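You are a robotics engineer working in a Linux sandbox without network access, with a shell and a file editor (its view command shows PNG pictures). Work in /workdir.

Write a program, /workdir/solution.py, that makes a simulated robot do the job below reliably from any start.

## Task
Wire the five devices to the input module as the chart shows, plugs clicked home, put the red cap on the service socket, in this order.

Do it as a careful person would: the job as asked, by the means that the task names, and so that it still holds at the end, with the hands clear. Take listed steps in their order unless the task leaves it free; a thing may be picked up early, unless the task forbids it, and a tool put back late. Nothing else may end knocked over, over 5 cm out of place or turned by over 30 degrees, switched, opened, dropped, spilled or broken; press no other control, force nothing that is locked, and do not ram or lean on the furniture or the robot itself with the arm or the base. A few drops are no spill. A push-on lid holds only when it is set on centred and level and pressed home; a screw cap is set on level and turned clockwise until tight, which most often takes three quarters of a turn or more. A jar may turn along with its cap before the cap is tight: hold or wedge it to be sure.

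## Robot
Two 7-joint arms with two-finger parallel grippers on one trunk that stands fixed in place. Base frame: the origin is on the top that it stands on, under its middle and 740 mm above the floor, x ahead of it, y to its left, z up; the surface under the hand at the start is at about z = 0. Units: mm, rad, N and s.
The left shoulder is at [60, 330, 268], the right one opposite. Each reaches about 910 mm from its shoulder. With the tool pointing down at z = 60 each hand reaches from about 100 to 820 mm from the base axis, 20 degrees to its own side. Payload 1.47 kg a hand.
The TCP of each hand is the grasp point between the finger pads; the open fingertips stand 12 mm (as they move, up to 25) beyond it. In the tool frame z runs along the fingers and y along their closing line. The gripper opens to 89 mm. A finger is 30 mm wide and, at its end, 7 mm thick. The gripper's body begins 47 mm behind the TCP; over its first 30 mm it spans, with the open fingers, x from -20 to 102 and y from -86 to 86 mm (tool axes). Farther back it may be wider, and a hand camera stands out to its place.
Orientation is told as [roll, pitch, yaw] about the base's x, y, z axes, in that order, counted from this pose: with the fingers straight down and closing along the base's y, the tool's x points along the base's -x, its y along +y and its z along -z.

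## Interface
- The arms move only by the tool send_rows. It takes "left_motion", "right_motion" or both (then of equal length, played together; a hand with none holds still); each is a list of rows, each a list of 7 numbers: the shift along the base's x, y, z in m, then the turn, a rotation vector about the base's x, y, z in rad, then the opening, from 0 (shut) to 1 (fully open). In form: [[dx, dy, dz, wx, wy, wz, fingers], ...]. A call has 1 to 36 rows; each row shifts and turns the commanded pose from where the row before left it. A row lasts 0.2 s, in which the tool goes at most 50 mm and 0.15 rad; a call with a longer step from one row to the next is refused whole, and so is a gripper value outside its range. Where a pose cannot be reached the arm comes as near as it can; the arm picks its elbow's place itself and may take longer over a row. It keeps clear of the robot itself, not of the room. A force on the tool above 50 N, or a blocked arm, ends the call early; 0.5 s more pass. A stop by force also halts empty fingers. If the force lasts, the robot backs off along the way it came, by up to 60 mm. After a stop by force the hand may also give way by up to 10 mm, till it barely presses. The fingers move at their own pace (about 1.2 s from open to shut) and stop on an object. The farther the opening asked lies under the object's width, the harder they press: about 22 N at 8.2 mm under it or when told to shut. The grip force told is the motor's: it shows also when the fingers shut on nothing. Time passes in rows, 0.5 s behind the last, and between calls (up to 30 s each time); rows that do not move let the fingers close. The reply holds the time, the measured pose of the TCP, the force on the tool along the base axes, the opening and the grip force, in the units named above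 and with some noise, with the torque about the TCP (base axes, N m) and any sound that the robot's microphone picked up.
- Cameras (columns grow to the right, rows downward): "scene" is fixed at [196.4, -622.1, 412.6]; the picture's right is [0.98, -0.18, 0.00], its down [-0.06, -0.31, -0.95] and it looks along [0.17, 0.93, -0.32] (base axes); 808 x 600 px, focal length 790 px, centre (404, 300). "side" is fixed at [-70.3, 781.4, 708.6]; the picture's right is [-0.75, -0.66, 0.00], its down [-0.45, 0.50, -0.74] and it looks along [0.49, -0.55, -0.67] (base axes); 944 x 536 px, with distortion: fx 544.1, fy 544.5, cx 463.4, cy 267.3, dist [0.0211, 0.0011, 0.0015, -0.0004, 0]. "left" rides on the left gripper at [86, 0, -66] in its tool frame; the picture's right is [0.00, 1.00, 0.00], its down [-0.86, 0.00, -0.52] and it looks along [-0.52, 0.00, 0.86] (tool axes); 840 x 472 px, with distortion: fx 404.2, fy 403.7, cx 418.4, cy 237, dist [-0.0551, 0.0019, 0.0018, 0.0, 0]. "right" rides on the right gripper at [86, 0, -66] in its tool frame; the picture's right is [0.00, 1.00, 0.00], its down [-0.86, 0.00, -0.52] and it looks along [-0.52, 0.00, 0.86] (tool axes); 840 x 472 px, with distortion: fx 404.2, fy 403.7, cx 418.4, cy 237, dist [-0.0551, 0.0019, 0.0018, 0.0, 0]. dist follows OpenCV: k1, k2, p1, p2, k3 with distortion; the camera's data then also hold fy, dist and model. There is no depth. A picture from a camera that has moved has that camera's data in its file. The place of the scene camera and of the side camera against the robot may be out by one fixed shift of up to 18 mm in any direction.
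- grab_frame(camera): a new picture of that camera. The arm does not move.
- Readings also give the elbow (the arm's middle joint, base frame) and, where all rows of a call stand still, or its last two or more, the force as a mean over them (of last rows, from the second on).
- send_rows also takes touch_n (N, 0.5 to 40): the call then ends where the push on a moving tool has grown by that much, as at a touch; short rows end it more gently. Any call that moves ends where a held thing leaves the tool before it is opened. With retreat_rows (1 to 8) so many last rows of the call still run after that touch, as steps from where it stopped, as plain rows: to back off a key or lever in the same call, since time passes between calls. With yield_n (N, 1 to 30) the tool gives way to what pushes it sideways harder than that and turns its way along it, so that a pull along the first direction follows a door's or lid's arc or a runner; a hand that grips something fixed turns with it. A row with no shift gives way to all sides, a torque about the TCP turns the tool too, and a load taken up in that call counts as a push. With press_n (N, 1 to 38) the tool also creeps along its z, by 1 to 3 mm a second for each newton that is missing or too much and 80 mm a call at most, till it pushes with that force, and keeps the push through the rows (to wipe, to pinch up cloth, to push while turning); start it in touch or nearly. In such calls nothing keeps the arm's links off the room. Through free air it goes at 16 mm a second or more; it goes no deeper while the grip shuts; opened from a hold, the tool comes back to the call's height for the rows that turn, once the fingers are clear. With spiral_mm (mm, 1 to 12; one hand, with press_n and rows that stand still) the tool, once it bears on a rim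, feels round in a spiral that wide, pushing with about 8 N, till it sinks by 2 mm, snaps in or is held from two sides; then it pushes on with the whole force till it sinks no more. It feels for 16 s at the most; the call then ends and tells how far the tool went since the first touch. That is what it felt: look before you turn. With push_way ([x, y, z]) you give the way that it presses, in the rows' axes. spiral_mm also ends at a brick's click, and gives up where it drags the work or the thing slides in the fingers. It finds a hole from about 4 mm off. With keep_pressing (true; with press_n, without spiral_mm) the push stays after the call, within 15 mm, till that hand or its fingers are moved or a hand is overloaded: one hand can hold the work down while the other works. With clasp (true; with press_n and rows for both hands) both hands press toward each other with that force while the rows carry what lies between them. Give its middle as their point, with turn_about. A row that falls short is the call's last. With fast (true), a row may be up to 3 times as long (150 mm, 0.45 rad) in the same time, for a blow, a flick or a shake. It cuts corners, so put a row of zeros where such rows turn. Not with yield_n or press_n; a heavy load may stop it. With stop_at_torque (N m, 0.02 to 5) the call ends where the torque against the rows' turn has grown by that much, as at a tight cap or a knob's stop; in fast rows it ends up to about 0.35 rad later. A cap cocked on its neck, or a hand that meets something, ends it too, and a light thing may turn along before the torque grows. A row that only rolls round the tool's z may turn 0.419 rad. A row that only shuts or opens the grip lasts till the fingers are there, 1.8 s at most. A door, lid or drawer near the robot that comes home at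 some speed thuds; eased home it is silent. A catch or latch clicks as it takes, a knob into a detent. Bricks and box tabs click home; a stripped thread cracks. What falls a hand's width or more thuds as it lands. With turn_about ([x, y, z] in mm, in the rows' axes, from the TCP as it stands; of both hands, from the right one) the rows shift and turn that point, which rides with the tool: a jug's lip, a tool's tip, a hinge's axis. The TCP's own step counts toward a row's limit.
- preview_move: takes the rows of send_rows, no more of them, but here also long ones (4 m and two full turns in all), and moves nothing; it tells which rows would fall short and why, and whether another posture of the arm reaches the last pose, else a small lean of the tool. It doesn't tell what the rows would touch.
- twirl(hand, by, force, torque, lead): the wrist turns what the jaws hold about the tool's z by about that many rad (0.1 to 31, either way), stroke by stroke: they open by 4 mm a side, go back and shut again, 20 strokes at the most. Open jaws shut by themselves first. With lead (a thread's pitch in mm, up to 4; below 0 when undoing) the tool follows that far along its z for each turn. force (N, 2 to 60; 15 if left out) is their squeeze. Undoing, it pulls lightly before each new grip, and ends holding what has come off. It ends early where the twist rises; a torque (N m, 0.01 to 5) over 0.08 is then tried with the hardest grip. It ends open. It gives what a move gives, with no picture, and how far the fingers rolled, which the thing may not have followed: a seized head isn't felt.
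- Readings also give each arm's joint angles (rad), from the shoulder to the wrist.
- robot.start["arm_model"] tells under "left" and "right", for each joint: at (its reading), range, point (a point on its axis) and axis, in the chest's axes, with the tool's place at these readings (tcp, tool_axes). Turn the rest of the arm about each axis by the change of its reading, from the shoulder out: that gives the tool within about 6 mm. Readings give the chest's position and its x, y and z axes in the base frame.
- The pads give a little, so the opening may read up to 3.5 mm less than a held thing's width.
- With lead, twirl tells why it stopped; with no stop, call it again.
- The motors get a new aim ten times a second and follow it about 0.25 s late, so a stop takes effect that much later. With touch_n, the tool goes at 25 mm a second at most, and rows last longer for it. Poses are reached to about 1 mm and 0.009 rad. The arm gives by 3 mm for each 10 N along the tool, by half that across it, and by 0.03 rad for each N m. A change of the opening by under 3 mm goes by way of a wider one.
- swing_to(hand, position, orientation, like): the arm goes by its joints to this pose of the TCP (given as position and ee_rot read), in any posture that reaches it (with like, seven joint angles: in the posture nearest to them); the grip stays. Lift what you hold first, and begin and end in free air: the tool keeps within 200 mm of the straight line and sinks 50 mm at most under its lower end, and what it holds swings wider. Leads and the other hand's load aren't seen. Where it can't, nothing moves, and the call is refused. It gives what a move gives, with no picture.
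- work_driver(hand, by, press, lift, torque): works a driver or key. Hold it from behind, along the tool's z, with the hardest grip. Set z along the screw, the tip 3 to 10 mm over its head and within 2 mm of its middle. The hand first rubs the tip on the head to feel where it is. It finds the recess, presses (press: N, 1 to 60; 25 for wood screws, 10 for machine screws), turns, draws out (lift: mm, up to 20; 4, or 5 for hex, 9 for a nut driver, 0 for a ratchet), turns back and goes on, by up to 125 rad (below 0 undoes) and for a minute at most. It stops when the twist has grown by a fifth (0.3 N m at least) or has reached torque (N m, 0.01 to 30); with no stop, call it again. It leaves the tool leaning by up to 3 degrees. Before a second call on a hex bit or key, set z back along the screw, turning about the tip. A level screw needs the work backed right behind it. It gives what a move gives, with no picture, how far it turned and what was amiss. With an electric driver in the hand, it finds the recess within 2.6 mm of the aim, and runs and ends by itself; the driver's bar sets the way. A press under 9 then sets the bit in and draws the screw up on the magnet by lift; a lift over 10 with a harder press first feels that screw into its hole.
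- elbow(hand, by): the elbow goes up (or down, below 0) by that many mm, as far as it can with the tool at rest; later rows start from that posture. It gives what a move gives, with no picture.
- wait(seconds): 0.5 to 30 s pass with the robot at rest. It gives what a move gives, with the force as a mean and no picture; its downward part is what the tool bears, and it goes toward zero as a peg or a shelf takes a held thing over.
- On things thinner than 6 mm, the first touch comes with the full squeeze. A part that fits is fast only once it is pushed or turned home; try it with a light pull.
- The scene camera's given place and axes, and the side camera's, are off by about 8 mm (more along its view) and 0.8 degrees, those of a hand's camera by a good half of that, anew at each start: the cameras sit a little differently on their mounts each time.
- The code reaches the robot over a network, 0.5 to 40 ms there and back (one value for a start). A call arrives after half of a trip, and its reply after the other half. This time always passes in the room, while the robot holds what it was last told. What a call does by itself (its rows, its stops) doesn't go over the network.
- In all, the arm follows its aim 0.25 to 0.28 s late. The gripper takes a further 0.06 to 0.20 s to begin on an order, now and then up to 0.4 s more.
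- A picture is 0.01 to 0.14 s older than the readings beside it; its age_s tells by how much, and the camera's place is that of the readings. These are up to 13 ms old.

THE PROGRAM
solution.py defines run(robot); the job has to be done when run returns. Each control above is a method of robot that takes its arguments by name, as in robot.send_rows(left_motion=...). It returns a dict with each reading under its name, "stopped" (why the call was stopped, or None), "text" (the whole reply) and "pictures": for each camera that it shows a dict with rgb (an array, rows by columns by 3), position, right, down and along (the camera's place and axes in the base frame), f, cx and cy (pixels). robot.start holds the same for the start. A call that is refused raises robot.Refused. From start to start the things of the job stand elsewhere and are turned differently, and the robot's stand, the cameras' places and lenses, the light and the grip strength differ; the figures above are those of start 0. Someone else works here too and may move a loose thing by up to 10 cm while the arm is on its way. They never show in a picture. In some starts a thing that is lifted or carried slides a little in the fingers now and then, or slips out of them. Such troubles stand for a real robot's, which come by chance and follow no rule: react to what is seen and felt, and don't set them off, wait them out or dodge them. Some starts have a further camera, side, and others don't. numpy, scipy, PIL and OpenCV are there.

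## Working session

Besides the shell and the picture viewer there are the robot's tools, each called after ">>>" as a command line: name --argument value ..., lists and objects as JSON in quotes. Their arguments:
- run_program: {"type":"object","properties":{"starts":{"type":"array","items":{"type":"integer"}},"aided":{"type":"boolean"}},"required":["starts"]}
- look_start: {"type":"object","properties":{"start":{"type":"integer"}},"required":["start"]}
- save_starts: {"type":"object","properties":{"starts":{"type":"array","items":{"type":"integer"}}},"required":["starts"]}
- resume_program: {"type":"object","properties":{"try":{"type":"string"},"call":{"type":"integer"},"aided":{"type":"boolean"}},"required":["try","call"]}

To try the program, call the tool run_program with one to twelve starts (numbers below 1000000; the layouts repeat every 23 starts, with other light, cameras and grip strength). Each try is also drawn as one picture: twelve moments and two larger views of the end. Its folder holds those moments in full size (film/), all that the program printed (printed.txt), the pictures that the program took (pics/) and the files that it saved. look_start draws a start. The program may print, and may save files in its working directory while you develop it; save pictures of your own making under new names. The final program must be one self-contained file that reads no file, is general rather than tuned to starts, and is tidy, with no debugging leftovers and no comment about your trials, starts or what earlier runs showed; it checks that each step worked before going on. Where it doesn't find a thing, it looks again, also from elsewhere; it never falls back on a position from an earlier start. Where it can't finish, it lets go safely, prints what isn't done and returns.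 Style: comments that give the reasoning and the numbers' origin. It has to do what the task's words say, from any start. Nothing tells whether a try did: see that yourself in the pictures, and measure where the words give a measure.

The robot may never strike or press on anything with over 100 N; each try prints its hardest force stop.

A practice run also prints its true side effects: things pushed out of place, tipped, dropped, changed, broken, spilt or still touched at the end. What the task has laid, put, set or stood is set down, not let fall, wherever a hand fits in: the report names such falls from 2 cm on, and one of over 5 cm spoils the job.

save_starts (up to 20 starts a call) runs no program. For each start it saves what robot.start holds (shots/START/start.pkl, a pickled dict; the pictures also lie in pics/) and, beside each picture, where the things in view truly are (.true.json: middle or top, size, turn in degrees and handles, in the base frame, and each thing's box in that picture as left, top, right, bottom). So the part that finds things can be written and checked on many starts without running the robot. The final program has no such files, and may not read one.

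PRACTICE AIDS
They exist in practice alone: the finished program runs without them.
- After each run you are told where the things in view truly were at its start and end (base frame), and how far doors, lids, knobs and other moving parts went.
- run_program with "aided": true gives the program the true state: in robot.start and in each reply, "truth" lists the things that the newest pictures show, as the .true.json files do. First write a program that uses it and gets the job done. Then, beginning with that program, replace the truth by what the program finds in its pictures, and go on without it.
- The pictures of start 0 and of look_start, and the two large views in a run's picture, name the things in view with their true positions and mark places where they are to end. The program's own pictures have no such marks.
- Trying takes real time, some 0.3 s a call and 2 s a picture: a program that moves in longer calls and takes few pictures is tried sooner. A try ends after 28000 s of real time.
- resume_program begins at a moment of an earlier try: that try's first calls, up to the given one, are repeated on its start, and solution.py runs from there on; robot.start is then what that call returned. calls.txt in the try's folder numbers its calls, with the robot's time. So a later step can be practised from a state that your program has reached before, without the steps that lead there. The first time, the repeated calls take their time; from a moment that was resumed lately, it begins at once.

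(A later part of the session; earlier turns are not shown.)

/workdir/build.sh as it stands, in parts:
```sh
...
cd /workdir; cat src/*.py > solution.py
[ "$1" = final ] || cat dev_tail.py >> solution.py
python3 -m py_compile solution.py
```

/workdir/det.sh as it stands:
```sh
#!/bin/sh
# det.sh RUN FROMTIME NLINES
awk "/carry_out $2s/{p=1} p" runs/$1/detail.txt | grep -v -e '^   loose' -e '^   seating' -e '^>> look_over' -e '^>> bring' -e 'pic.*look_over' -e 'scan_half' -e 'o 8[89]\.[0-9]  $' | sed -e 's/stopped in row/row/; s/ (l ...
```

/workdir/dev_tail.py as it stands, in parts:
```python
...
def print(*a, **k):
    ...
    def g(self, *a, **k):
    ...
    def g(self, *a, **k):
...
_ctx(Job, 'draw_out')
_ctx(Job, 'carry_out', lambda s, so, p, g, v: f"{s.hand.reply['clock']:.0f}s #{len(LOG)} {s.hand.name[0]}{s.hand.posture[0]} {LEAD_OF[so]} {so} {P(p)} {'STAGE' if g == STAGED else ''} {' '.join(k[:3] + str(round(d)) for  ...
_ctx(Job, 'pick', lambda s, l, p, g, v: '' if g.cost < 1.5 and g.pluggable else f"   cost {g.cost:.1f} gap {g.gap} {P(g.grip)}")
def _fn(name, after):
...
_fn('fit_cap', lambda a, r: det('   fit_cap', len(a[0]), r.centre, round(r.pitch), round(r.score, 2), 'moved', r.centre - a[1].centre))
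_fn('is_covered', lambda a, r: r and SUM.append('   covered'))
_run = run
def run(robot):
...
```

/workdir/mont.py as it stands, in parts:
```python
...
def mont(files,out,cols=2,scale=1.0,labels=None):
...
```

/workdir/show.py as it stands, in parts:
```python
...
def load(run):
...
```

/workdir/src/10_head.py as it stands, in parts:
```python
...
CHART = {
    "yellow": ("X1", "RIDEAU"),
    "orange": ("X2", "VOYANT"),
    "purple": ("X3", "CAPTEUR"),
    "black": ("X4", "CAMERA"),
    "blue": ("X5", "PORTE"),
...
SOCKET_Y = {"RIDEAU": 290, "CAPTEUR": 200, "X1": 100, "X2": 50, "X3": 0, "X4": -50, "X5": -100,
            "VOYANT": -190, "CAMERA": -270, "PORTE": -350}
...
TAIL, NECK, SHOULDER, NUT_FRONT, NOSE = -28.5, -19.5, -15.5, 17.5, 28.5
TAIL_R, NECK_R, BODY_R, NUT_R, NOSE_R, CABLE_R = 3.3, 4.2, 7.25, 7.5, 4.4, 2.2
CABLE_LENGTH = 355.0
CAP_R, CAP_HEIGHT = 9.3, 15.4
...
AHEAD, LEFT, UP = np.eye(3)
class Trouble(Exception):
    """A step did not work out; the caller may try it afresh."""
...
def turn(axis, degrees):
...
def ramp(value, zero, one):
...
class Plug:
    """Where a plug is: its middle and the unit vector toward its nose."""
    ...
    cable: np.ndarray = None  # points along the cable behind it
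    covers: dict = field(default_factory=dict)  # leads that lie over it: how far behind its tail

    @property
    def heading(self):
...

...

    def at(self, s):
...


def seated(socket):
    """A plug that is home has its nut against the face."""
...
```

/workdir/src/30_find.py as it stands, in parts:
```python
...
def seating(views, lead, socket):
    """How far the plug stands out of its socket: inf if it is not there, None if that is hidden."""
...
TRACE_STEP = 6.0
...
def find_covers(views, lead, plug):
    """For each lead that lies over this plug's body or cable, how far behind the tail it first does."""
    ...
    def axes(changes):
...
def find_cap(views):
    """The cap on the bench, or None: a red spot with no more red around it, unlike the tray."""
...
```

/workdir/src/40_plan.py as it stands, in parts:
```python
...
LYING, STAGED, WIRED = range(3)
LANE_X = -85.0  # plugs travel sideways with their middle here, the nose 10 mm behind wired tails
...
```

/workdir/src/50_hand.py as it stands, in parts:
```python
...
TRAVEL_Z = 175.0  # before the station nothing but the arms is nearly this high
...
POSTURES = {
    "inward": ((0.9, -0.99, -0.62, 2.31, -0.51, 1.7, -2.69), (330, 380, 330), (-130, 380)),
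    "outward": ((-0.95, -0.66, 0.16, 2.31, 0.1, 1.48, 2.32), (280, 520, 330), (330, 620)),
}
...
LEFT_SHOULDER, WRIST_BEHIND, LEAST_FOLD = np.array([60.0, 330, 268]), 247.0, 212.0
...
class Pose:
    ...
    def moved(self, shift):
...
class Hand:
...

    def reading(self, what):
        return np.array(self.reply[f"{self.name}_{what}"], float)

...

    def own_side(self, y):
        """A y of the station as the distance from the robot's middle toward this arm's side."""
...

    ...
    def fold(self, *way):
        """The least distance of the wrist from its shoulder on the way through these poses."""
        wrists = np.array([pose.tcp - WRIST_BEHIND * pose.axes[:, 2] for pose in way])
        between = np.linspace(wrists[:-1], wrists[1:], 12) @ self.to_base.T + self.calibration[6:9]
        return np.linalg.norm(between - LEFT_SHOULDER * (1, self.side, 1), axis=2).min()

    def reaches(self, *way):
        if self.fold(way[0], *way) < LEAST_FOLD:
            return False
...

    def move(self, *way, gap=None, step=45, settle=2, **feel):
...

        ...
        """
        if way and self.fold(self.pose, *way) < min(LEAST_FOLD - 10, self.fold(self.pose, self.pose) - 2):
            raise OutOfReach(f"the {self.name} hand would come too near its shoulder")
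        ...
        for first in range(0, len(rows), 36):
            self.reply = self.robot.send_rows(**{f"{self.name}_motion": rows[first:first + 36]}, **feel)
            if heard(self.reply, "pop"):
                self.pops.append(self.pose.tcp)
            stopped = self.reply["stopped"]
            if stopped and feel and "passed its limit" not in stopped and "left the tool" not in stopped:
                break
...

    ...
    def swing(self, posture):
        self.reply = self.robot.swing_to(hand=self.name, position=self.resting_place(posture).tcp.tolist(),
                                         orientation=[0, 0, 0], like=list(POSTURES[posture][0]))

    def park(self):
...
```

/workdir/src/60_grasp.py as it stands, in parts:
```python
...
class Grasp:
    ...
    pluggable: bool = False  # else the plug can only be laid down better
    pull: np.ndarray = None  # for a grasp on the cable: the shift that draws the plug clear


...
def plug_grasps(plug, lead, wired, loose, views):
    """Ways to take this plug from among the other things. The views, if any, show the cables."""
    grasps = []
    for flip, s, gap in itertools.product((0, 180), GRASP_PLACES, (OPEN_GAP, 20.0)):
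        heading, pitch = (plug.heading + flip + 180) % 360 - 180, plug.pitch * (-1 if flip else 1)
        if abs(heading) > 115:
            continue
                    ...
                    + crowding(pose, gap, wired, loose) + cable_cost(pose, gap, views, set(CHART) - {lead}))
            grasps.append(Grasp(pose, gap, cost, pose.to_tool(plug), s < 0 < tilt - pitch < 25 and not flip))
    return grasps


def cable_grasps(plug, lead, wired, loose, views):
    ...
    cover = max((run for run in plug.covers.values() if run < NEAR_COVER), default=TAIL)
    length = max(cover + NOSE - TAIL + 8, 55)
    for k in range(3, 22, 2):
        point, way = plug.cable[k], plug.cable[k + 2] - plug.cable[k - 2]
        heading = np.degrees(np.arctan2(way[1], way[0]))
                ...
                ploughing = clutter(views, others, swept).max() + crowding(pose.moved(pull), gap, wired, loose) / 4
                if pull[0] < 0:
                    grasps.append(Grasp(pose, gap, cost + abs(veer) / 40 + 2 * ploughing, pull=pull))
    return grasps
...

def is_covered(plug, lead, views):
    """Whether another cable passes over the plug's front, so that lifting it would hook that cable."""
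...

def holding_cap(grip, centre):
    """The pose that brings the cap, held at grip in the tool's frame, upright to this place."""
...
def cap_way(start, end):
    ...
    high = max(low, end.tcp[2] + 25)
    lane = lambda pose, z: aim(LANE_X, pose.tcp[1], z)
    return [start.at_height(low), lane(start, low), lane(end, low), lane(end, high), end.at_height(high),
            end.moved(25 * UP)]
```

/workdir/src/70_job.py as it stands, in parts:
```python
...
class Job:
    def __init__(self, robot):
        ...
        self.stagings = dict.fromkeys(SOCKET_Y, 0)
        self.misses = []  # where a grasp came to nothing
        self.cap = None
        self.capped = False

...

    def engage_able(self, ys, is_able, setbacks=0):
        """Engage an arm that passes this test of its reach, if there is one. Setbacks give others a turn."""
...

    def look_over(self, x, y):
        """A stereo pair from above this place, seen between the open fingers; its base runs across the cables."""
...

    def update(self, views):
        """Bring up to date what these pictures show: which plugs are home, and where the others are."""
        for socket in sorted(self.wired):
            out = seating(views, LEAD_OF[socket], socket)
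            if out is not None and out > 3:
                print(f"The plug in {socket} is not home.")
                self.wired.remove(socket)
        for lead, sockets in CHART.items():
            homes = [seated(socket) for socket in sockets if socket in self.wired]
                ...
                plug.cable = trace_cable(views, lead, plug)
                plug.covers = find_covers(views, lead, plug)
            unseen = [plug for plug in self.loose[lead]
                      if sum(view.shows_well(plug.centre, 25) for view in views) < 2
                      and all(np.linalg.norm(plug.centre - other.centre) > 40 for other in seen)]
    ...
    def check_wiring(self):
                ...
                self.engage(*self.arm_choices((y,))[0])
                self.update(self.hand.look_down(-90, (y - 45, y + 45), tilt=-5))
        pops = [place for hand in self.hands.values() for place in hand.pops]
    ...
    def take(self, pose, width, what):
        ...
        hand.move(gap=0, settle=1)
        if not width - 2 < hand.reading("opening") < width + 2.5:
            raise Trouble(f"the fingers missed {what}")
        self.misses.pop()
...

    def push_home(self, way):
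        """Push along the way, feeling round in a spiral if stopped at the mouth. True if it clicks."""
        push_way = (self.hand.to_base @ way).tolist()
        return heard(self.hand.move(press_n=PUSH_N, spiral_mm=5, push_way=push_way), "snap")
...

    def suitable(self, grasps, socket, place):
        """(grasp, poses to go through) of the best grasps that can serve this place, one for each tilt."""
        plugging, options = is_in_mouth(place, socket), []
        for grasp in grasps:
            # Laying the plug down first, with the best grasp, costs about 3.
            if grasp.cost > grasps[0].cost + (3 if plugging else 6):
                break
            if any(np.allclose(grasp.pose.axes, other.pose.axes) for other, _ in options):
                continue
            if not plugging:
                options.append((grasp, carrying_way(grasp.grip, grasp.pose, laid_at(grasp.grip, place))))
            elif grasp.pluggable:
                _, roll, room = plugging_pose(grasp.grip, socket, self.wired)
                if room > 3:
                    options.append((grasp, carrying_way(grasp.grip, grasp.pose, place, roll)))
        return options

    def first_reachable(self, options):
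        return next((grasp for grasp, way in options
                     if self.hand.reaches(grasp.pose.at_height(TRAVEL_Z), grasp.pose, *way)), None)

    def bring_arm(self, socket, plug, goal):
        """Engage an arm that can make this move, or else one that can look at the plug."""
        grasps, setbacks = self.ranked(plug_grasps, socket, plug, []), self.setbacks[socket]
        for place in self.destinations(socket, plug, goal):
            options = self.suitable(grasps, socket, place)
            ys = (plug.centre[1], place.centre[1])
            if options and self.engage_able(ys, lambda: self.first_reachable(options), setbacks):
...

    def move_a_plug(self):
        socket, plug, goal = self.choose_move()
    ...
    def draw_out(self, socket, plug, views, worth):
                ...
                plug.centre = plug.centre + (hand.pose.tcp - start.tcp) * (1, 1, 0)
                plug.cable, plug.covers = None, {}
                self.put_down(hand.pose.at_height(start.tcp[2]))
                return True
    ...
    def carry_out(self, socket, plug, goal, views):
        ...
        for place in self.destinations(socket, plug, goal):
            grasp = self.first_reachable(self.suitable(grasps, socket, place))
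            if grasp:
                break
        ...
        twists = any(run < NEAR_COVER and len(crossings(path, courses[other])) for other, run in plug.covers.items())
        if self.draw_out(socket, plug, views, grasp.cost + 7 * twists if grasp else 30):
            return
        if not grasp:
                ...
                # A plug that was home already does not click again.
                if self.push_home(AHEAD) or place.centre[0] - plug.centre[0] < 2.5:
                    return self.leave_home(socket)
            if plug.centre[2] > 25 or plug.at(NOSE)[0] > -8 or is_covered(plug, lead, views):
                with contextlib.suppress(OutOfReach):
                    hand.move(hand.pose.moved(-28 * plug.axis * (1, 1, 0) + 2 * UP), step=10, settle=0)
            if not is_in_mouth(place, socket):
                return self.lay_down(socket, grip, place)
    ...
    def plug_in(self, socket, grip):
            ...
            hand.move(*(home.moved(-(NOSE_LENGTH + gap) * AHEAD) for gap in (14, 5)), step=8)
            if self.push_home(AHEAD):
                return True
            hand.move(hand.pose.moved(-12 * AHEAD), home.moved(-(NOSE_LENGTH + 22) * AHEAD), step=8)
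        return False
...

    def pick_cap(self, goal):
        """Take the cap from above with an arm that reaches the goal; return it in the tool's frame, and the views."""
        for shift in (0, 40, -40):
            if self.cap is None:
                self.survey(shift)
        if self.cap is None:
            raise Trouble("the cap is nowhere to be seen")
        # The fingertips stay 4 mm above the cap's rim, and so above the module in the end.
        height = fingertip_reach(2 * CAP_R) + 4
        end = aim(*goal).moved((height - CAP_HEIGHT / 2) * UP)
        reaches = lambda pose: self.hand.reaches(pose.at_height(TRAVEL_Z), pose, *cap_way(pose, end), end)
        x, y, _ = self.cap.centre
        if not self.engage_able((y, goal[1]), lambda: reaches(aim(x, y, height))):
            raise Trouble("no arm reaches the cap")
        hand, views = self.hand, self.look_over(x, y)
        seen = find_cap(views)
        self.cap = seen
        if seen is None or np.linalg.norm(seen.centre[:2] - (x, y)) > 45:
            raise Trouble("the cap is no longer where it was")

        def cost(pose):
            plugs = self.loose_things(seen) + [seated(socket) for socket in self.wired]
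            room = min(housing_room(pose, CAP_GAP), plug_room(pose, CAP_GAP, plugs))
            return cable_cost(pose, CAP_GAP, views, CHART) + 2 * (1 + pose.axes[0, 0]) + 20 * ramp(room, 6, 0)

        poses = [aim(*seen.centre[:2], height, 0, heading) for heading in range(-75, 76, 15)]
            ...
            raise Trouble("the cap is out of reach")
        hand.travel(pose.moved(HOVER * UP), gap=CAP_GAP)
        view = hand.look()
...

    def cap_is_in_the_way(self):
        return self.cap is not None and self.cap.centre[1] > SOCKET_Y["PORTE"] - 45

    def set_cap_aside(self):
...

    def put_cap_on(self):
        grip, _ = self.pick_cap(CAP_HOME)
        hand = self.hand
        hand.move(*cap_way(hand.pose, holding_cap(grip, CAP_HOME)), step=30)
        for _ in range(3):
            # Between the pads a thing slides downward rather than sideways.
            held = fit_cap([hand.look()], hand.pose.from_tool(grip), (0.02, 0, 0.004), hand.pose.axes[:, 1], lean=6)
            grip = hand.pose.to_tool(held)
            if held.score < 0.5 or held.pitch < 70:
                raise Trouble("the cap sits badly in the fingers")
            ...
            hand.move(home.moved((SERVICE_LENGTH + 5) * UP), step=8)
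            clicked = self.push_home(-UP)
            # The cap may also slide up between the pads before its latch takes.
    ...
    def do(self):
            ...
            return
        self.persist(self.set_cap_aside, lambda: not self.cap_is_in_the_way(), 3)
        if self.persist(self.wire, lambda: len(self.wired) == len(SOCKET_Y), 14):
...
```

```bash
cd /workdir && cat runs/017_*/detail.txt runs/015_*/detail.txt | grep '^   seating' | awk '{print $3}' | sort -g | uniq -c | tr '\n' ';'; echo; grep 'seating X1' runs/017_start15/detail.txt | tr '\n' ' '; echo; grep 'seating CAMERA' runs/017_start16/detail.txt | tr '\n' ' '; echo; grep 'seating X5' runs/017_start19/detail.txt | tr '\n' ' '; grep -h -c pop runs/017_*/detail.txt; for s in 13 17 1 8; do echo == $s; grep -v -E '^[0-9]+s #' runs/017_start$s/sum.txt | cut -c1-150; done; python3 - <<'E'
from show import *
ims=[];labs=[]
for s in (15,16,19):
    L=load(f'017_start{s}');I=[i for i,e in enumerate(L) if e['tag']=='check_wiring'][-6:]
    for i in I[::2]: ims.append(L[i]['cam']['rgb'][...,::-1].copy());labs.append(f'{s}:{i}')
mont(ims,'v/a.png',3,.62,labs)
E
```

```text
      5 -3.0;      1 -2.5;      8 -2.0;     11 -1.5;     52 -1.0;    145 -0.5;    206 0.0;    105 0.5;     22 1.0;      9 1.5;      3 2.0;      6 2.5;
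   seating X1 0.5    seating X1 0.5    seating X1 2.0    seating X1 2.0    seating X1 2.5    seating X1 1.5    seating X1 2.5    seating X1 2.5    seating X1 2.5    seating X1 2.0    seating X1 2.5    seating X1 1.0    seating X1 2.5 
   seating CAMERA 0.0    seating CAMERA 1.0    seating CAMERA -1.5    seating CAMERA 1.0    seating CAMERA 0.5    seating CAMERA 0.0    seating CAMERA 1.5 
   seating X5 -2.0    seating X5 1.5    seating X5 -1.5    seating X5 0.5    seating X5 0.0 0
0
0
0
0
0
0
0
== 13
stock 10 [('ora', -76, {'bla': 167})] (-27,-463,8 h0 p90 s0.90)
   cost 3.8 gap 20.0 (-3,0,18 h180 p10 s0.00)
   DRAW worth 6.1 -> (-135,42,8 h9 p-3 s0.97) 
clicked True
All ten plugs are home and the cap is on.
== 17
stock 10 [('blu', -178, {'bla': 95})] (-210,-389,8 h0 p90 s0.89)
   cost 2.5 gap 20.0 (-14,-0,20 h180 p10 s0.00)
   DRAW worth 5.8 -> (-123,61,7 h4 p-1 s0.95) 
   cost 1.5 gap 25.0 (-6,-0,17 h180 p3 s0.00)
clicked True
All ten plugs are home and the cap is on.
== 1
stock 10 [('yel', 201, {'ora': 131}), ('pur', 153, {'ora': 82}), ('pur', 67, {'ora': 68})] (-19,-444,8 h0 p90 s0.97)
   covered
   cost 2.8 gap 20.0 (-6,-0,19 h-180 p10 s0.00)
   cost 4.1 gap 20.0 (-3,0,17 h-180 p3 s0.00)
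clicked True
All ten plugs are home and the cap is on.
== 8
stock 10 [('ora', 13, {'bla': 162})] (-55,-289,8 h0 p90 s0.96)
   lay (-80,-270,8 h0 p0 s0.00)
   cost 4.5 gap 25.0 (18,-0,16 h180 p10 s0.00)
   lay (-80,-160,8 h0 p0 s0.00)
   covered
   DRAW worth 15.2 -> (-105,50,7 h6 p-0 s0.78) 
   cost 4.5 gap 20.0 (-14,-0,20 h180 p10 s0.00)
clicked True
All ten plugs are home and the cap is on.
```

View /workdir/v/a.png

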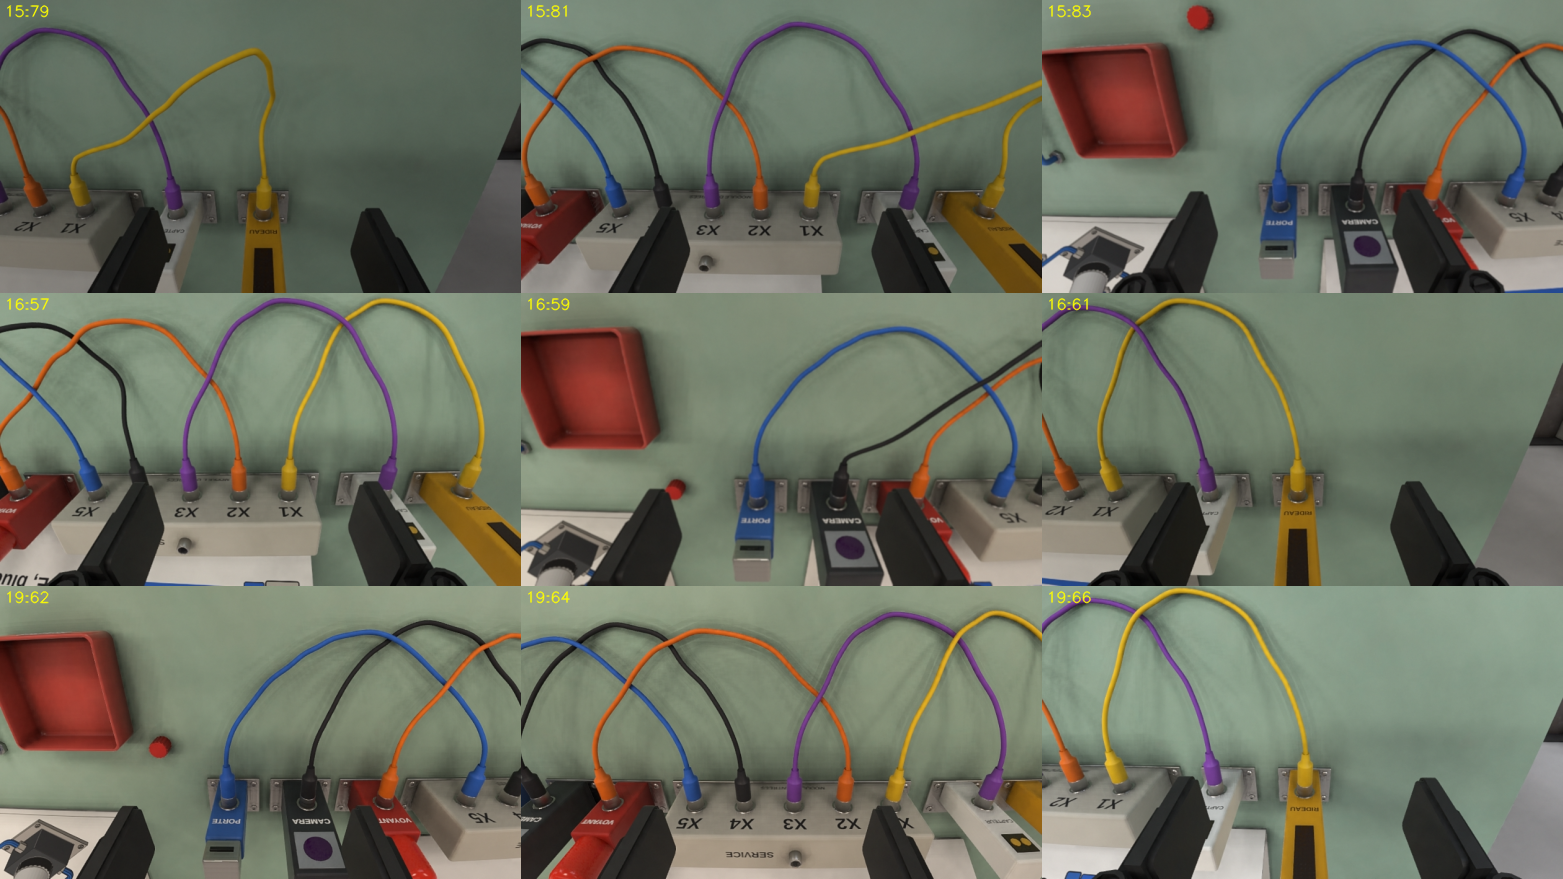

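```bash
cd /workdir && ./det.sh 017_start16 362 34 | cut -c1-140; python3 show.py 017_start16 51-56 3 .62
```

```text
>> carry_out 362s #53 ri blue X5 (-96,-254,8 h14 p-3 s0.87)  
>> draw_out 
   r 369.6 [-140.2 -261.8   72.6] e [ 1.   4.3 -3.7] f [-0.2  0.  -0.2] o 16.0  
   r 371.5 [-141.1 -266.7   43.3] e [ 0.1 -0.6  2. ] f [ 0.1  0.4 -0.1] o 16.0 T4} 
   r 374.0 [-139.9 -265.9   25.1] e [1.3 0.2 0.8] f [ 0.  -0.5  1. ] o 16.0 T4} ['row 8: TOUCH']
   r 375.6 [-140.2 -266.4   24.6] e  f [0.2 0.5 1.2] o 3.6  
   r 378.4 [-192.  -284.5   35.9] e [ 0.4 -0.8  1.3] f [ 0.5 -0.6 -0.6] o 3.6 T5} 
>> put_down 
   r 379.2 [-191.5 -284.4   38.9] e [ 0.5  0.1 -0.7] f [-0.2 -0.1 -0.9] o 3.6  
   r 380.9 [-193.7 -284.3   25.7] e [-1.7  0.2  0.1] f [-0.6  0.2  0.8] o 3.6 T4} 
   r 382.0 [-193.7 -284.4   25.6] e  f [ 1.3  0.4 -0.4] o 13.8  
   r 383.4 [-202.8 -283.6   91.6] e [1.  0.8 1. ] f [ 0.7 -0.6 -0.2] o 13.8  
   choice ('X5', '(-148,-272,8 h14 p-3 s0.87)', 2)
   r 386.9 [-100.8 -481.9  326.8] e [-1.5 -2.1 -3.1] f [-0.6 -0.7  0.4] o 13.8  
   posture right ('inward',) 386.9 [1.0, -1.06, -0.66, 2.31, -0.57, 1.75, -2.62]
   choice ('X5', '(-160,-245,8 h54 p-0 s0.90)', 2)
>> carry_out 391s #55 ri blue X5 (-160,-245,8 h54 p-0 s0.90)  
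>> draw_out 
>> pick 
   r 396.8 [-164.9 -249.8   81.5] e [0.5 2.1 3. ] f [ 0.3  0.1 -0.5] o 24.7  
   pic 55 pick
   r 399.4 [-164.5 -252.6   43.6] e [ 0.8 -0.6  0.1] f [ 0.4 -0.5 -1. ] o 24.7 T4} 
   r 401.6 [-166.1 -252.2   27.6] e [-0.8 -0.2  1.1] f [-0.3  0.4  0.8] o 24.7 T4} ['row 7: TOUCH']
   r 403.0 [-166.5 -252.4   27.7] e  f [0.4 0.4 0.6] o 15.1  
   r 403.0 [-166.5 -252.4   27.7] e [16.6 22.6 -2. ] f [0.4 0.4 0.6] o 15.1  
>> plug_in 
   r 406.1 [ -58.5 -101.1   63.6] e [ 2.3 -1.1 -1.5] f [-0.6 -2.4  0. ] o 15.1  
   pic 56 plug_in
   held (-48,-101,44 h1 p1 s0.82) nose moved [0.3 0.2 1.2]
   r 408.3 [ -45.4 -100.1   65.1] e [-1.5  0.1  0.8] f [-1.7 -2.9 -0.4] o 15.1  
   r 412.3 [ -27.  -101.    66.3] e  f [-0.7 -1.3  0.1] o 15.1 {'press_n': 20, 'spiral_mm': 5} ['the right tool went since the first touch: 
   r 413.4 [ -27.7 -102.    65.7] e  f [-1.  -2.1 -0.6] o 24.5  
   r 414.7 [ -41.9 -102.6  128.4] e [ 0.1 -0.1 -2. ] f [-2.1 -4.3 -2.5] o 24.7  
>> check_wiring 
```

View /workdir/v/a.png

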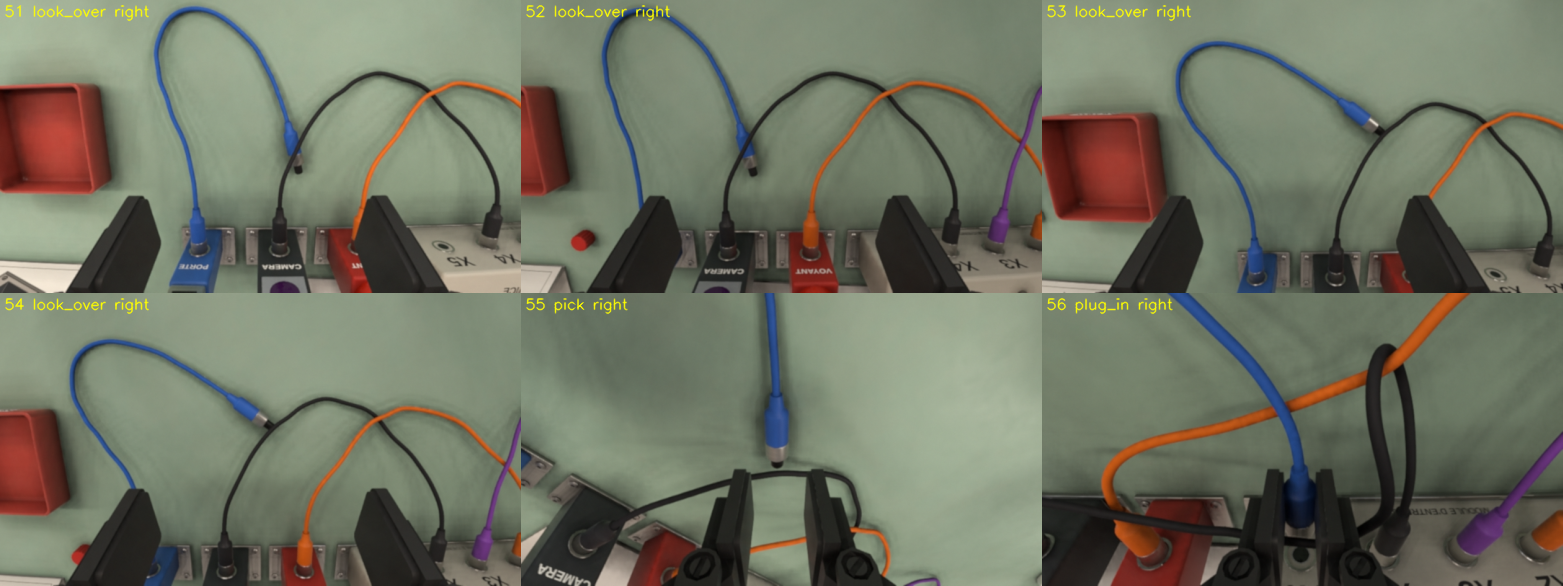

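```bash
cd /workdir && python3 - <<'E'
from t_trace import *
class R:
    start={};Refused=KeyError
j=Job(R)
for so in SOCKET_Y:
    j.wired=set(SOCKET_Y)-{so}
    for out in (0,6):
        p=Plug(seated(so).at(-out),AHEAD)
        G=j.ranked(plug_grasps,so,p,[]);O=j.suitable(G,so,seated(so))
        print(so,out,len(G),[(round(g.cost,1),g.gap,round(g.grip.centre[0]),round(g.grip.pitch),round(housing_room(g.pose,g.gap),1)) for g,_ in O][:3] or [(round(g.cost,1),g.pluggable) for g in G[:3]])
E
```

```text
RIDEAU 0 12 [(np.float64(1.1), 25.0, -10, 17, np.float64(1.7)), (np.float64(1.4), 25.0, -5, 24, np.float64(6.9))]
RIDEAU 6 14 [(np.float64(0.7), 25.0, -6, 17, np.float64(3.7)), (np.float64(1.4), 25.0, -5, 24, np.float64(12.9))]
CAPTEUR 0 30 [(np.float64(0.0), 25.0, -6, 10, np.float64(7.5)), (np.float64(0.7), 25.0, -6, 17, np.float64(7.1)), (np.float64(1.1), 25.0, -10, 3, np.float64(5.9))]
CAPTEUR 6 32 [(np.float64(0.0), 25.0, -6, 10, np.float64(13.5)), (np.float64(0.7), 25.0, -6, 17, np.float64(13.1)), (np.float64(1.1), 25.0, -10, 3, np.float64(11.9))]
X1 0 32 [(np.float64(0.0), 25.0, -6, 10, np.float64(7.5)), (np.float64(0.7), 25.0, -6, 3, np.float64(8.2)), (np.float64(0.7), 25.0, -6, 17, np.float64(7.1))]
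X1 6 32 [(np.float64(0.0), 25.0, -6, 10, np.float64(13.5)), (np.float64(0.7), 25.0, -6, 3, np.float64(14.2)), (np.float64(0.7), 25.0, -6, 17, np.float64(13.1))]
X2 0 32 [(np.float64(0.0), 25.0, -6, 10, np.float64(7.5)), (np.float64(0.7), 25.0, -6, 3, np.float64(8.2)), (np.float64(0.7), 25.0, -6, 17, np.float64(7.1))]
X2 6 32 [(np.float64(0.0), 25.0, -6, 10, np.float64(13.5)), (np.float64(0.7), 25.0, -6, 3, np.float64(14.2)), (np.float64(0.7), 25.0, -6, 17, np.float64(13.1))]
X3 0 32 [(np.float64(0.0), 25.0, -6, 10, np.float64(7.5)), (np.float64(0.7), 25.0, -6, 3, np.float64(8.2)), (np.float64(0.7), 25.0, -6, 17, np.float64(7.1))]
X3 6 32 [(np.float64(0.0), 25.0, -6, 10, np.float64(13.5)), (np.float64(0.7), 25.0, -6, 3, np.float64(14.2)), (np.float64(0.7), 25.0, -6, 17, np.float64(13.1))]
X4 0 32 [(np.float64(0.0), 25.0, -6, 10, np.float64(7.5)), (np.float64(0.7), 25.0, -6, 3, np.float64(8.2)), (np.float64(0.7), 25.0, -6, 17, np.float64(7.1))]
X4 6 32 [(np.float64(0.0), 25.0, -6, 10, np.float64(13.5)), (np.float64(0.7), 25.0, -6, 3, np.float64(14.2)), (np.float64(0.7), 25.0, -6, 17, np.float64(13.1))]
X5 0 32 [(np.float64(0.0), 25.0, -6, 10, np.float64(7.5)), (np.float64(0.7), 25.0, -6, 3, np.float64(8.2)), (np.float64(0.7), 25.0, -6, 17, np.float64(7.1))]
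X5 6 32 [(np.float64(0.0), 25.0, -6, 10, np.float64(13.5)), (np.float64(0.7), 25.0, -6, 3, np.float64(14.2)), (np.float64(0.7), 25.0, -6, 17, np.float64(13.1))]
VOYANT 0 30 [(np.float64(0.0), 25.0, -6, 10, np.float64(7.5)), (np.float64(0.7), 25.0, -6, 17, np.float64(7.1)), (np.float64(1.1), 25.0, -10, 3, np.float64(4.8))]
VOYANT 6 32 [(np.float64(0.0), 25.0, -6, 10, np.float64(10.4)), (np.float64(0.7), 25.0, -6, 17, np.float64(13.1)), (np.float64(1.1), 25.0, -10, 3, np.float64(4.8))]
CAMERA 0 30 [(np.float64(0.0), 25.0, -6, 10, np.float64(7.5)), (np.float64(0.7), 25.0, -6, 17, np.float64(7.1)), (np.float64(1.1), 25.0, -10, 3, np.float64(5.9))]
CAMERA 6 32 [(np.float64(0.0), 25.0, -6, 10, np.float64(13.5)), (np.float64(0.7), 25.0, -6, 17, np.float64(13.1)), (np.float64(1.1), 25.0, -10, 3, np.float64(11.9))]
PORTE 0 30 [(np.float64(0.0), 25.0, -6, 10, np.float64(7.5)), (np.float64(0.7), 25.0, -6, 17, np.float64(7.1)), (np.float64(1.1), 25.0, -10, 3, np.float64(5.9))]
PORTE 6 32 [(np.float64(0.0), 25.0, -6, 10, np.float64(13.5)), (np.float64(0.7), 25.0, -6, 17, np.float64(13.1)), (np.float64(1.1), 25.0, -10, 3, np.float64(11.9))]
```

```bash
cd /workdir && cat > ed.py <<'E'
def sub(f,a,b):
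    f='src/'+f;s=open(f).read();assert s.count(a)==1,(f,s.count(a),a);open(f,'w').write(s.replace(a,b))
def between(f,a,b,new):
    f='src/'+f;s=open(f).read();i=s.index(a);j=s.index(b,i);open(f,'w').write(s[:i]+new+s[j:])
E
cp -r src src_017; python3 - <<'E'
from ed import *
sub('10_head.py','''how far behind its tail
''','''how far behind its tail
    hooked: bool = False  # whether a cable passes over its front
''')
# ---- hand
f='50_hand.py'
sub(f,'''    def reading(self, what):''','''    def call(self, control, **arguments):
        """Use a control of the robot, keep its readings and listen for latches."""
        self.reply = getattr(self.robot, control)(**arguments)
        if heard(self.reply, "pop"):
            self.pops.append(self.pose.tcp)
        return self.reply

    def reading(self, what):''')
sub(f,'''            self.reply = self.robot.send_rows(**{f"{self.name}_motion": rows[first:first + 36]}, **feel)
            if heard(self.reply, "pop"):
                self.pops.append(self.pose.tcp)
            stopped = self.reply["stopped"]
''','''            stopped = self.call("send_rows", **{f"{self.name}_motion": rows[first:first + 36]}, **feel)["stopped"]
''')
sub(f,'''        self.reply = self.robot.swing_to(hand=self.name, position=self.resting_place(posture).tcp.tolist(),
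                                         orientation=[0, 0, 0], like=list(POSTURES[posture][0]))
''','''        self.call("swing_to", hand=self.name, position=self.resting_place(posture).tcp.tolist(),
                  orientation=[0, 0, 0], like=list(POSTURES[posture][0]))
''')
sub(f,'''    def own_side(self, y):''','''    def holds(self, width):
        """Whether the shut fingers stand as they do on a thing of this width."""
        return width - 2 < self.reading("opening") < width + 2.5

    def own_side(self, y):''')
sub(f,'''        wrists = np.array([pose.tcp - WRIST_BEHIND * pose.axes[:, 2] for pose in way])
''','''        wrists = np.array([pose.tcp - WRIST_BEHIND * pose.axes[:, 2] for pose in (*way, way[-1])])
''')
sub(f,'self.fold(way[0], *way) < LEAST_FOLD','self.fold(*way) < LEAST_FOLD')
sub(f,'self.fold(self.pose, self.pose) - 2','self.fold(self.pose) - 2')
# ---- grasps
f='60_grasp.py'
sub(f,'''    pull: np.ndarray = None  # for a grasp on the cable: the shift that draws the plug clear
''','''    pull: np.ndarray = None  # the shift that draws the plug clear
''')
sub(f,'''    """Ways to take this plug from among the other things. The views, if any, show the cables."""
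    grasps = []
''','''    """Ways to take this plug from among the other things. The views, if any, show the cables."""
    # A plug is drawn back before it is lifted if its nose is in a socket or under something.
    caught = plug.centre[2] > 25 or plug.at(NOSE)[0] > -8 or plug.hooked
    grasps, pull = [], caught * (2 * UP - 28 * plug.axis * (1, 1, 0))
''')
sub(f,'''            grasps.append(Grasp(pose, gap, cost, pose.to_tool(plug), s < 0 < tilt - pitch < 25 and not flip))
''','''            grasps.append(Grasp(pose, gap, cost, pose.to_tool(plug), s < 0 < tilt - pitch < 25 and not flip, pull))
''')
sub(f,'''    length = max(cover + NOSE - TAIL + 8, 55)
''','''    length = max(cover + NOSE - TAIL + 8, 55)
    anchors = [seated(socket).at(TAIL - 25) for socket in CHART[lead] if socket in wired]
''')
sub(f,'''                if pull[0] < 0:
''','''                slack = [CABLE_LENGTH - k * TRACE_STEP - np.linalg.norm(point + pull - anchor) for anchor in anchors]
                if pull[0] < 0 and min(slack, default=np.inf) > 60:
''')
sub(f,'def is_covered(','def is_hooked(')
sub(f,'''def holding_cap(grip, centre):''','''def cap_grasp(centre, tilt, heading=0):
    """The fingertips stay 4 mm above the cap's rim, and so above the module in the end."""
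    return over_thing(centre, tilt, heading, CAP_HEIGHT / 2 - 4)


def holding_cap(grip, centre):''')
sub(f,'''    lane = lambda pose, z: aim(LANE_X, pose.tcp[1], z)
''','''    lane = lambda pose, z: Pose(np.array([LANE_X, pose.tcp[1], z]), end.axes)
''')
# ---- job
f='70_job.py'
between(f,'    def engage_able(','    def look_over(','''    def engage_able(self, ys, ways, setbacks=0):
        """Engage an arm that reaches all poses of one of these ways, if any does. Setbacks give others a turn."""
        choices = self.arm_choices(ys)
        for name, posture in choices[setbacks // 2:] + choices[:setbacks // 2]:
            if any(self.hands[name].fold(*way) >= LEAST_FOLD for way in ways):
                self.engage(name, posture, ys)
                if any(self.hand.reaches(*way) for way in ways):
                    return True
        return False

''')
sub(f,'''        self.misses = []  # where a grasp came to nothing
''','''        self.misses = []  # where a grasp came to nothing
        self.pressed_again = set()
''')
sub(f,'''    def update(self, views):
        """Bring up to date what these pictures show: which plugs are home, and where the others are."""
        for socket in sorted(self.wired):
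            out = seating(views, LEAD_OF[socket], socket)
            if out is not None and out > 3:
                print(f"The plug in {socket} is not home.")
                self.wired.remove(socket)
''','''    def update(self, views, strict=False):
        """Bring up to date what these pictures show: which plugs are home, and where the others are."""
        for socket in sorted(self.wired):
            out = seating(views, LEAD_OF[socket], socket)
            # How far a plug stands out is seen to about 0.7 mm; one that seems nearly home gets one more press.
            if out is not None and out > (1.4 if strict and socket not in self.pressed_again else 3):
                print(f"The plug in {socket} is not quite home.")
                self.wired.remove(socket)
                self.pressed_again.add(socket)
''')
sub(f,'''                plug.covers = find_covers(views, lead, plug)
''','''                plug.covers = find_covers(views, lead, plug)
                plug.hooked = is_hooked(plug, lead, views)
''')
sub(f,'''self.update(self.hand.look_down(-90, (y - 45, y + 45), tilt=-5))''','''self.update(self.hand.look_down(-90, (y - 45, y + 45), tilt=-5), strict=True)''')
sub(f,'''        if not width - 2 < hand.reading("opening") < width + 2.5:
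''','''        if not hand.holds(width):
''')
between(f,'    def suitable(','    def move_a_plug(','''    def suitable(self, grasps, socket, place):
        """(grasp, poses to go through) of the best grasps that can serve this place, one for each tilt."""
        plugging, options = is_in_mouth(place, socket), []
        for grasp in grasps:
            # Laying the plug down first, with the best grasp, costs about 3.
            if grasp.cost > grasps[0].cost + (3 if plugging else 7):
                break
            if any(np.allclose(grasp.pose.axes, other.pose.axes) for other, _ in options):
                continue
            _, roll, room = plugging_pose(grasp.grip, socket, self.wired) if plugging else (None, 0, np.inf)
            if room > 3 and (grasp.pluggable or not plugging):
                clear, end = grasp.pose.moved(grasp.pull), place if plugging else laid_at(grasp.grip, place)
                options.append((grasp, [grasp.pose.at_height(TRAVEL_Z), grasp.pose, clear,
                                        *carrying_way(grasp.grip, clear, end, roll)]))
        return options

    def bring_arm(self, socket, plug, goal):
        """Engage an arm that can make this move, or else one that can look at the plug."""
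        grasps, setbacks = self.ranked(plug_grasps, socket, plug, []), self.setbacks[socket]
        for place in self.destinations(socket, plug, goal):
            ways = [way for _, way in self.suitable(grasps, socket, place)]
            if self.engage_able((plug.centre[1], place.centre[1]), ways, setbacks):
                return
        choices = self.arm_choices((plug.centre[1],))
        self.engage(*choices[setbacks % len(choices)], (plug.centre[1],))

''')
sub(f,'''                plug.cable, plug.covers = None, {}
''','''                plug.cable, plug.covers, plug.hooked = None, {}, False
''')
sub(f,'''            grasp = self.first_reachable(self.suitable(grasps, socket, place))
''','''            grasp = next((grasp for grasp, way in self.suitable(grasps, socket, place) if hand.reaches(*way)), None)
''')
sub(f,'''        if self.draw_out(socket, plug, views, grasp.cost + 7 * twists if grasp else 30):
''','''        if self.draw_out(socket, plug, views, (grasp or grasps[0]).cost + 7 * twists if grasps else 30):
''')
sub(f,'''            if plug.centre[2] > 25 or plug.at(NOSE)[0] > -8 or is_covered(plug, lead, views):
                with contextlib.suppress(OutOfReach):
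                    hand.move(hand.pose.moved(-28 * plug.axis * (1, 1, 0) + 2 * UP), step=10, settle=0)
''','''            if grasp.pull.any():
                hand.move(hand.pose.moved(grasp.pull), step=10, settle=0)
''')
sub(f,'''            if self.push_home(AHEAD):
                return True
''','''            if self.push_home(AHEAD, 2 * NUT_R):
                return True
''')
sub(f,'self.push_home(AHEAD) or','self.push_home(AHEAD, 2 * NUT_R) or')
sub(f,'self.push_home(-UP)','self.push_home(-UP, 2 * CAP_R)')
sub(f,'''    def push_home(self, way):
        """Push along the way, feeling round in a spiral if stopped at the mouth. True if it clicks."""
''','''    def push_home(self, way, width):
        """Push along the way, feeling round in a spiral if stopped at the mouth. True if it clicks."""
        if not self.hand.holds(width):
            raise Trouble("what the fingers held has slipped")
''')
between(f,'    def pick_cap(','        hand.travel(pose.moved(HOVER * UP), gap=CAP_GAP)','''    def pick_cap(self, goal):
        """Take the cap from above with an arm that reaches the goal; return it in the tool's frame, and the views."""
        def way(pose):
            end = holding_cap(pose.to_tool(self.cap), goal)
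            return [pose.at_height(TRAVEL_Z), pose, *cap_way(pose, end), end]

        place = self.cap.centre
        tilts = [0] + shoulder_tilts(place)
        if not self.engage_able((place[1], goal[1]), [way(cap_grasp(place, tilt)) for tilt in tilts]):
            raise Trouble("no arm reaches the cap")
        hand, views = self.hand, self.look_over(*place[:2])
        self.cap = seen = find_cap(views)
        if seen is None or np.linalg.norm(seen.centre[:2] - place[:2]) > 45:
            raise Trouble("the cap is no longer where it was")

        def cost(pose):
            plugs = self.loose_things(seen) + [seated(socket) for socket in self.wired]
            room = min(housing_room(pose, CAP_GAP), plug_room(pose, CAP_GAP, plugs))
            return cable_cost(pose, CAP_GAP, views, CHART) + 2 * (1 + pose.axes[0, 0]) + 20 * ramp(room, 6, 0)

        poses = [cap_grasp(seen.centre, tilt, heading) for tilt in tilts for heading in range(-75, 76, 15)]
        pose = next((pose for pose in sorted(poses, key=cost) if hand.reaches(*way(pose))), None)
        if pose is None:
            raise Trouble("the cap is out of reach")
''')
sub(f,'''    def cap_is_in_the_way(self):
        return self.cap is not None and self.cap.centre[1] > SOCKET_Y["PORTE"] - 45
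''','''    def cap_lies_badly(self):
        """Whether cables will come to hang over the cap, or only a tilted hand may reach it."""
        return self.cap is not None and (self.cap.centre[1] > SOCKET_Y["PORTE"] - 45 or shoulder_tilts(self.cap.centre))
''')
sub(f,'not self.cap_is_in_the_way()','not self.cap_lies_badly()')
sub(f,'''    def put_cap_on(self):
''','''    def put_cap_on(self):
        for shift in (0, 40, -40):
            if self.cap is None:
                self.survey(shift)
        if self.cap is None:
            raise Trouble("the cap is nowhere to be seen")
        if shoulder_tilts(self.cap.centre):
            self.set_cap_aside()
''')
s=open('dev_tail.py').read()
s=s.replace("_fn('is_covered', lambda a, r: r and SUM.append('   covered'))\n","").replace("{'STAGE' if g == STAGED else ''}","{'STAGE' if g == STAGED else ''}{'HOOKED' * p.hooked}")
open('dev_tail.py','w').write(s)
E
./build.sh; python3 chk.py; sed -n '/def cap_way/,/^$/p' src/60_grasp.py; grep -h "^stock" runs/01*/sum.txt | awk '{print $(NF-3)}' | sort -u | tr '\n' ' '
```

```text
undefined set()
unused set()
attr? set()
long [] 1732
def cap_way(start, end):
    """Poses that take the cap along the lane, just above the cables, to 25 mm over its place."""
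    low = 85.0
    high = max(low, end.tcp[2] + 25)
    lane = lambda pose, z: Pose(np.array([LANE_X, pose.tcp[1], z]), end.axes)
    return [start.at_height(low), lane(start, low), lane(end, low), lane(end, high), end.at_height(high),
            end.moved(25 * UP)]

(-148,-321,8 (-17,-446,5 (-184,-418,8 (-19,-444,8 (-210,-389,8 (-23,-427,5 (-23,-428,5 (-24,-426,6 (-24,-426,7 (-24,-426,8 (-24,-427,6 (-26,-426,6 (-26,-426,7 (-27,-426,8 (-27,-463,8 (-45,-427,8 (-55,-289,8 (-94,-297,8 (-95,-296,9 (14,-452,6 
```

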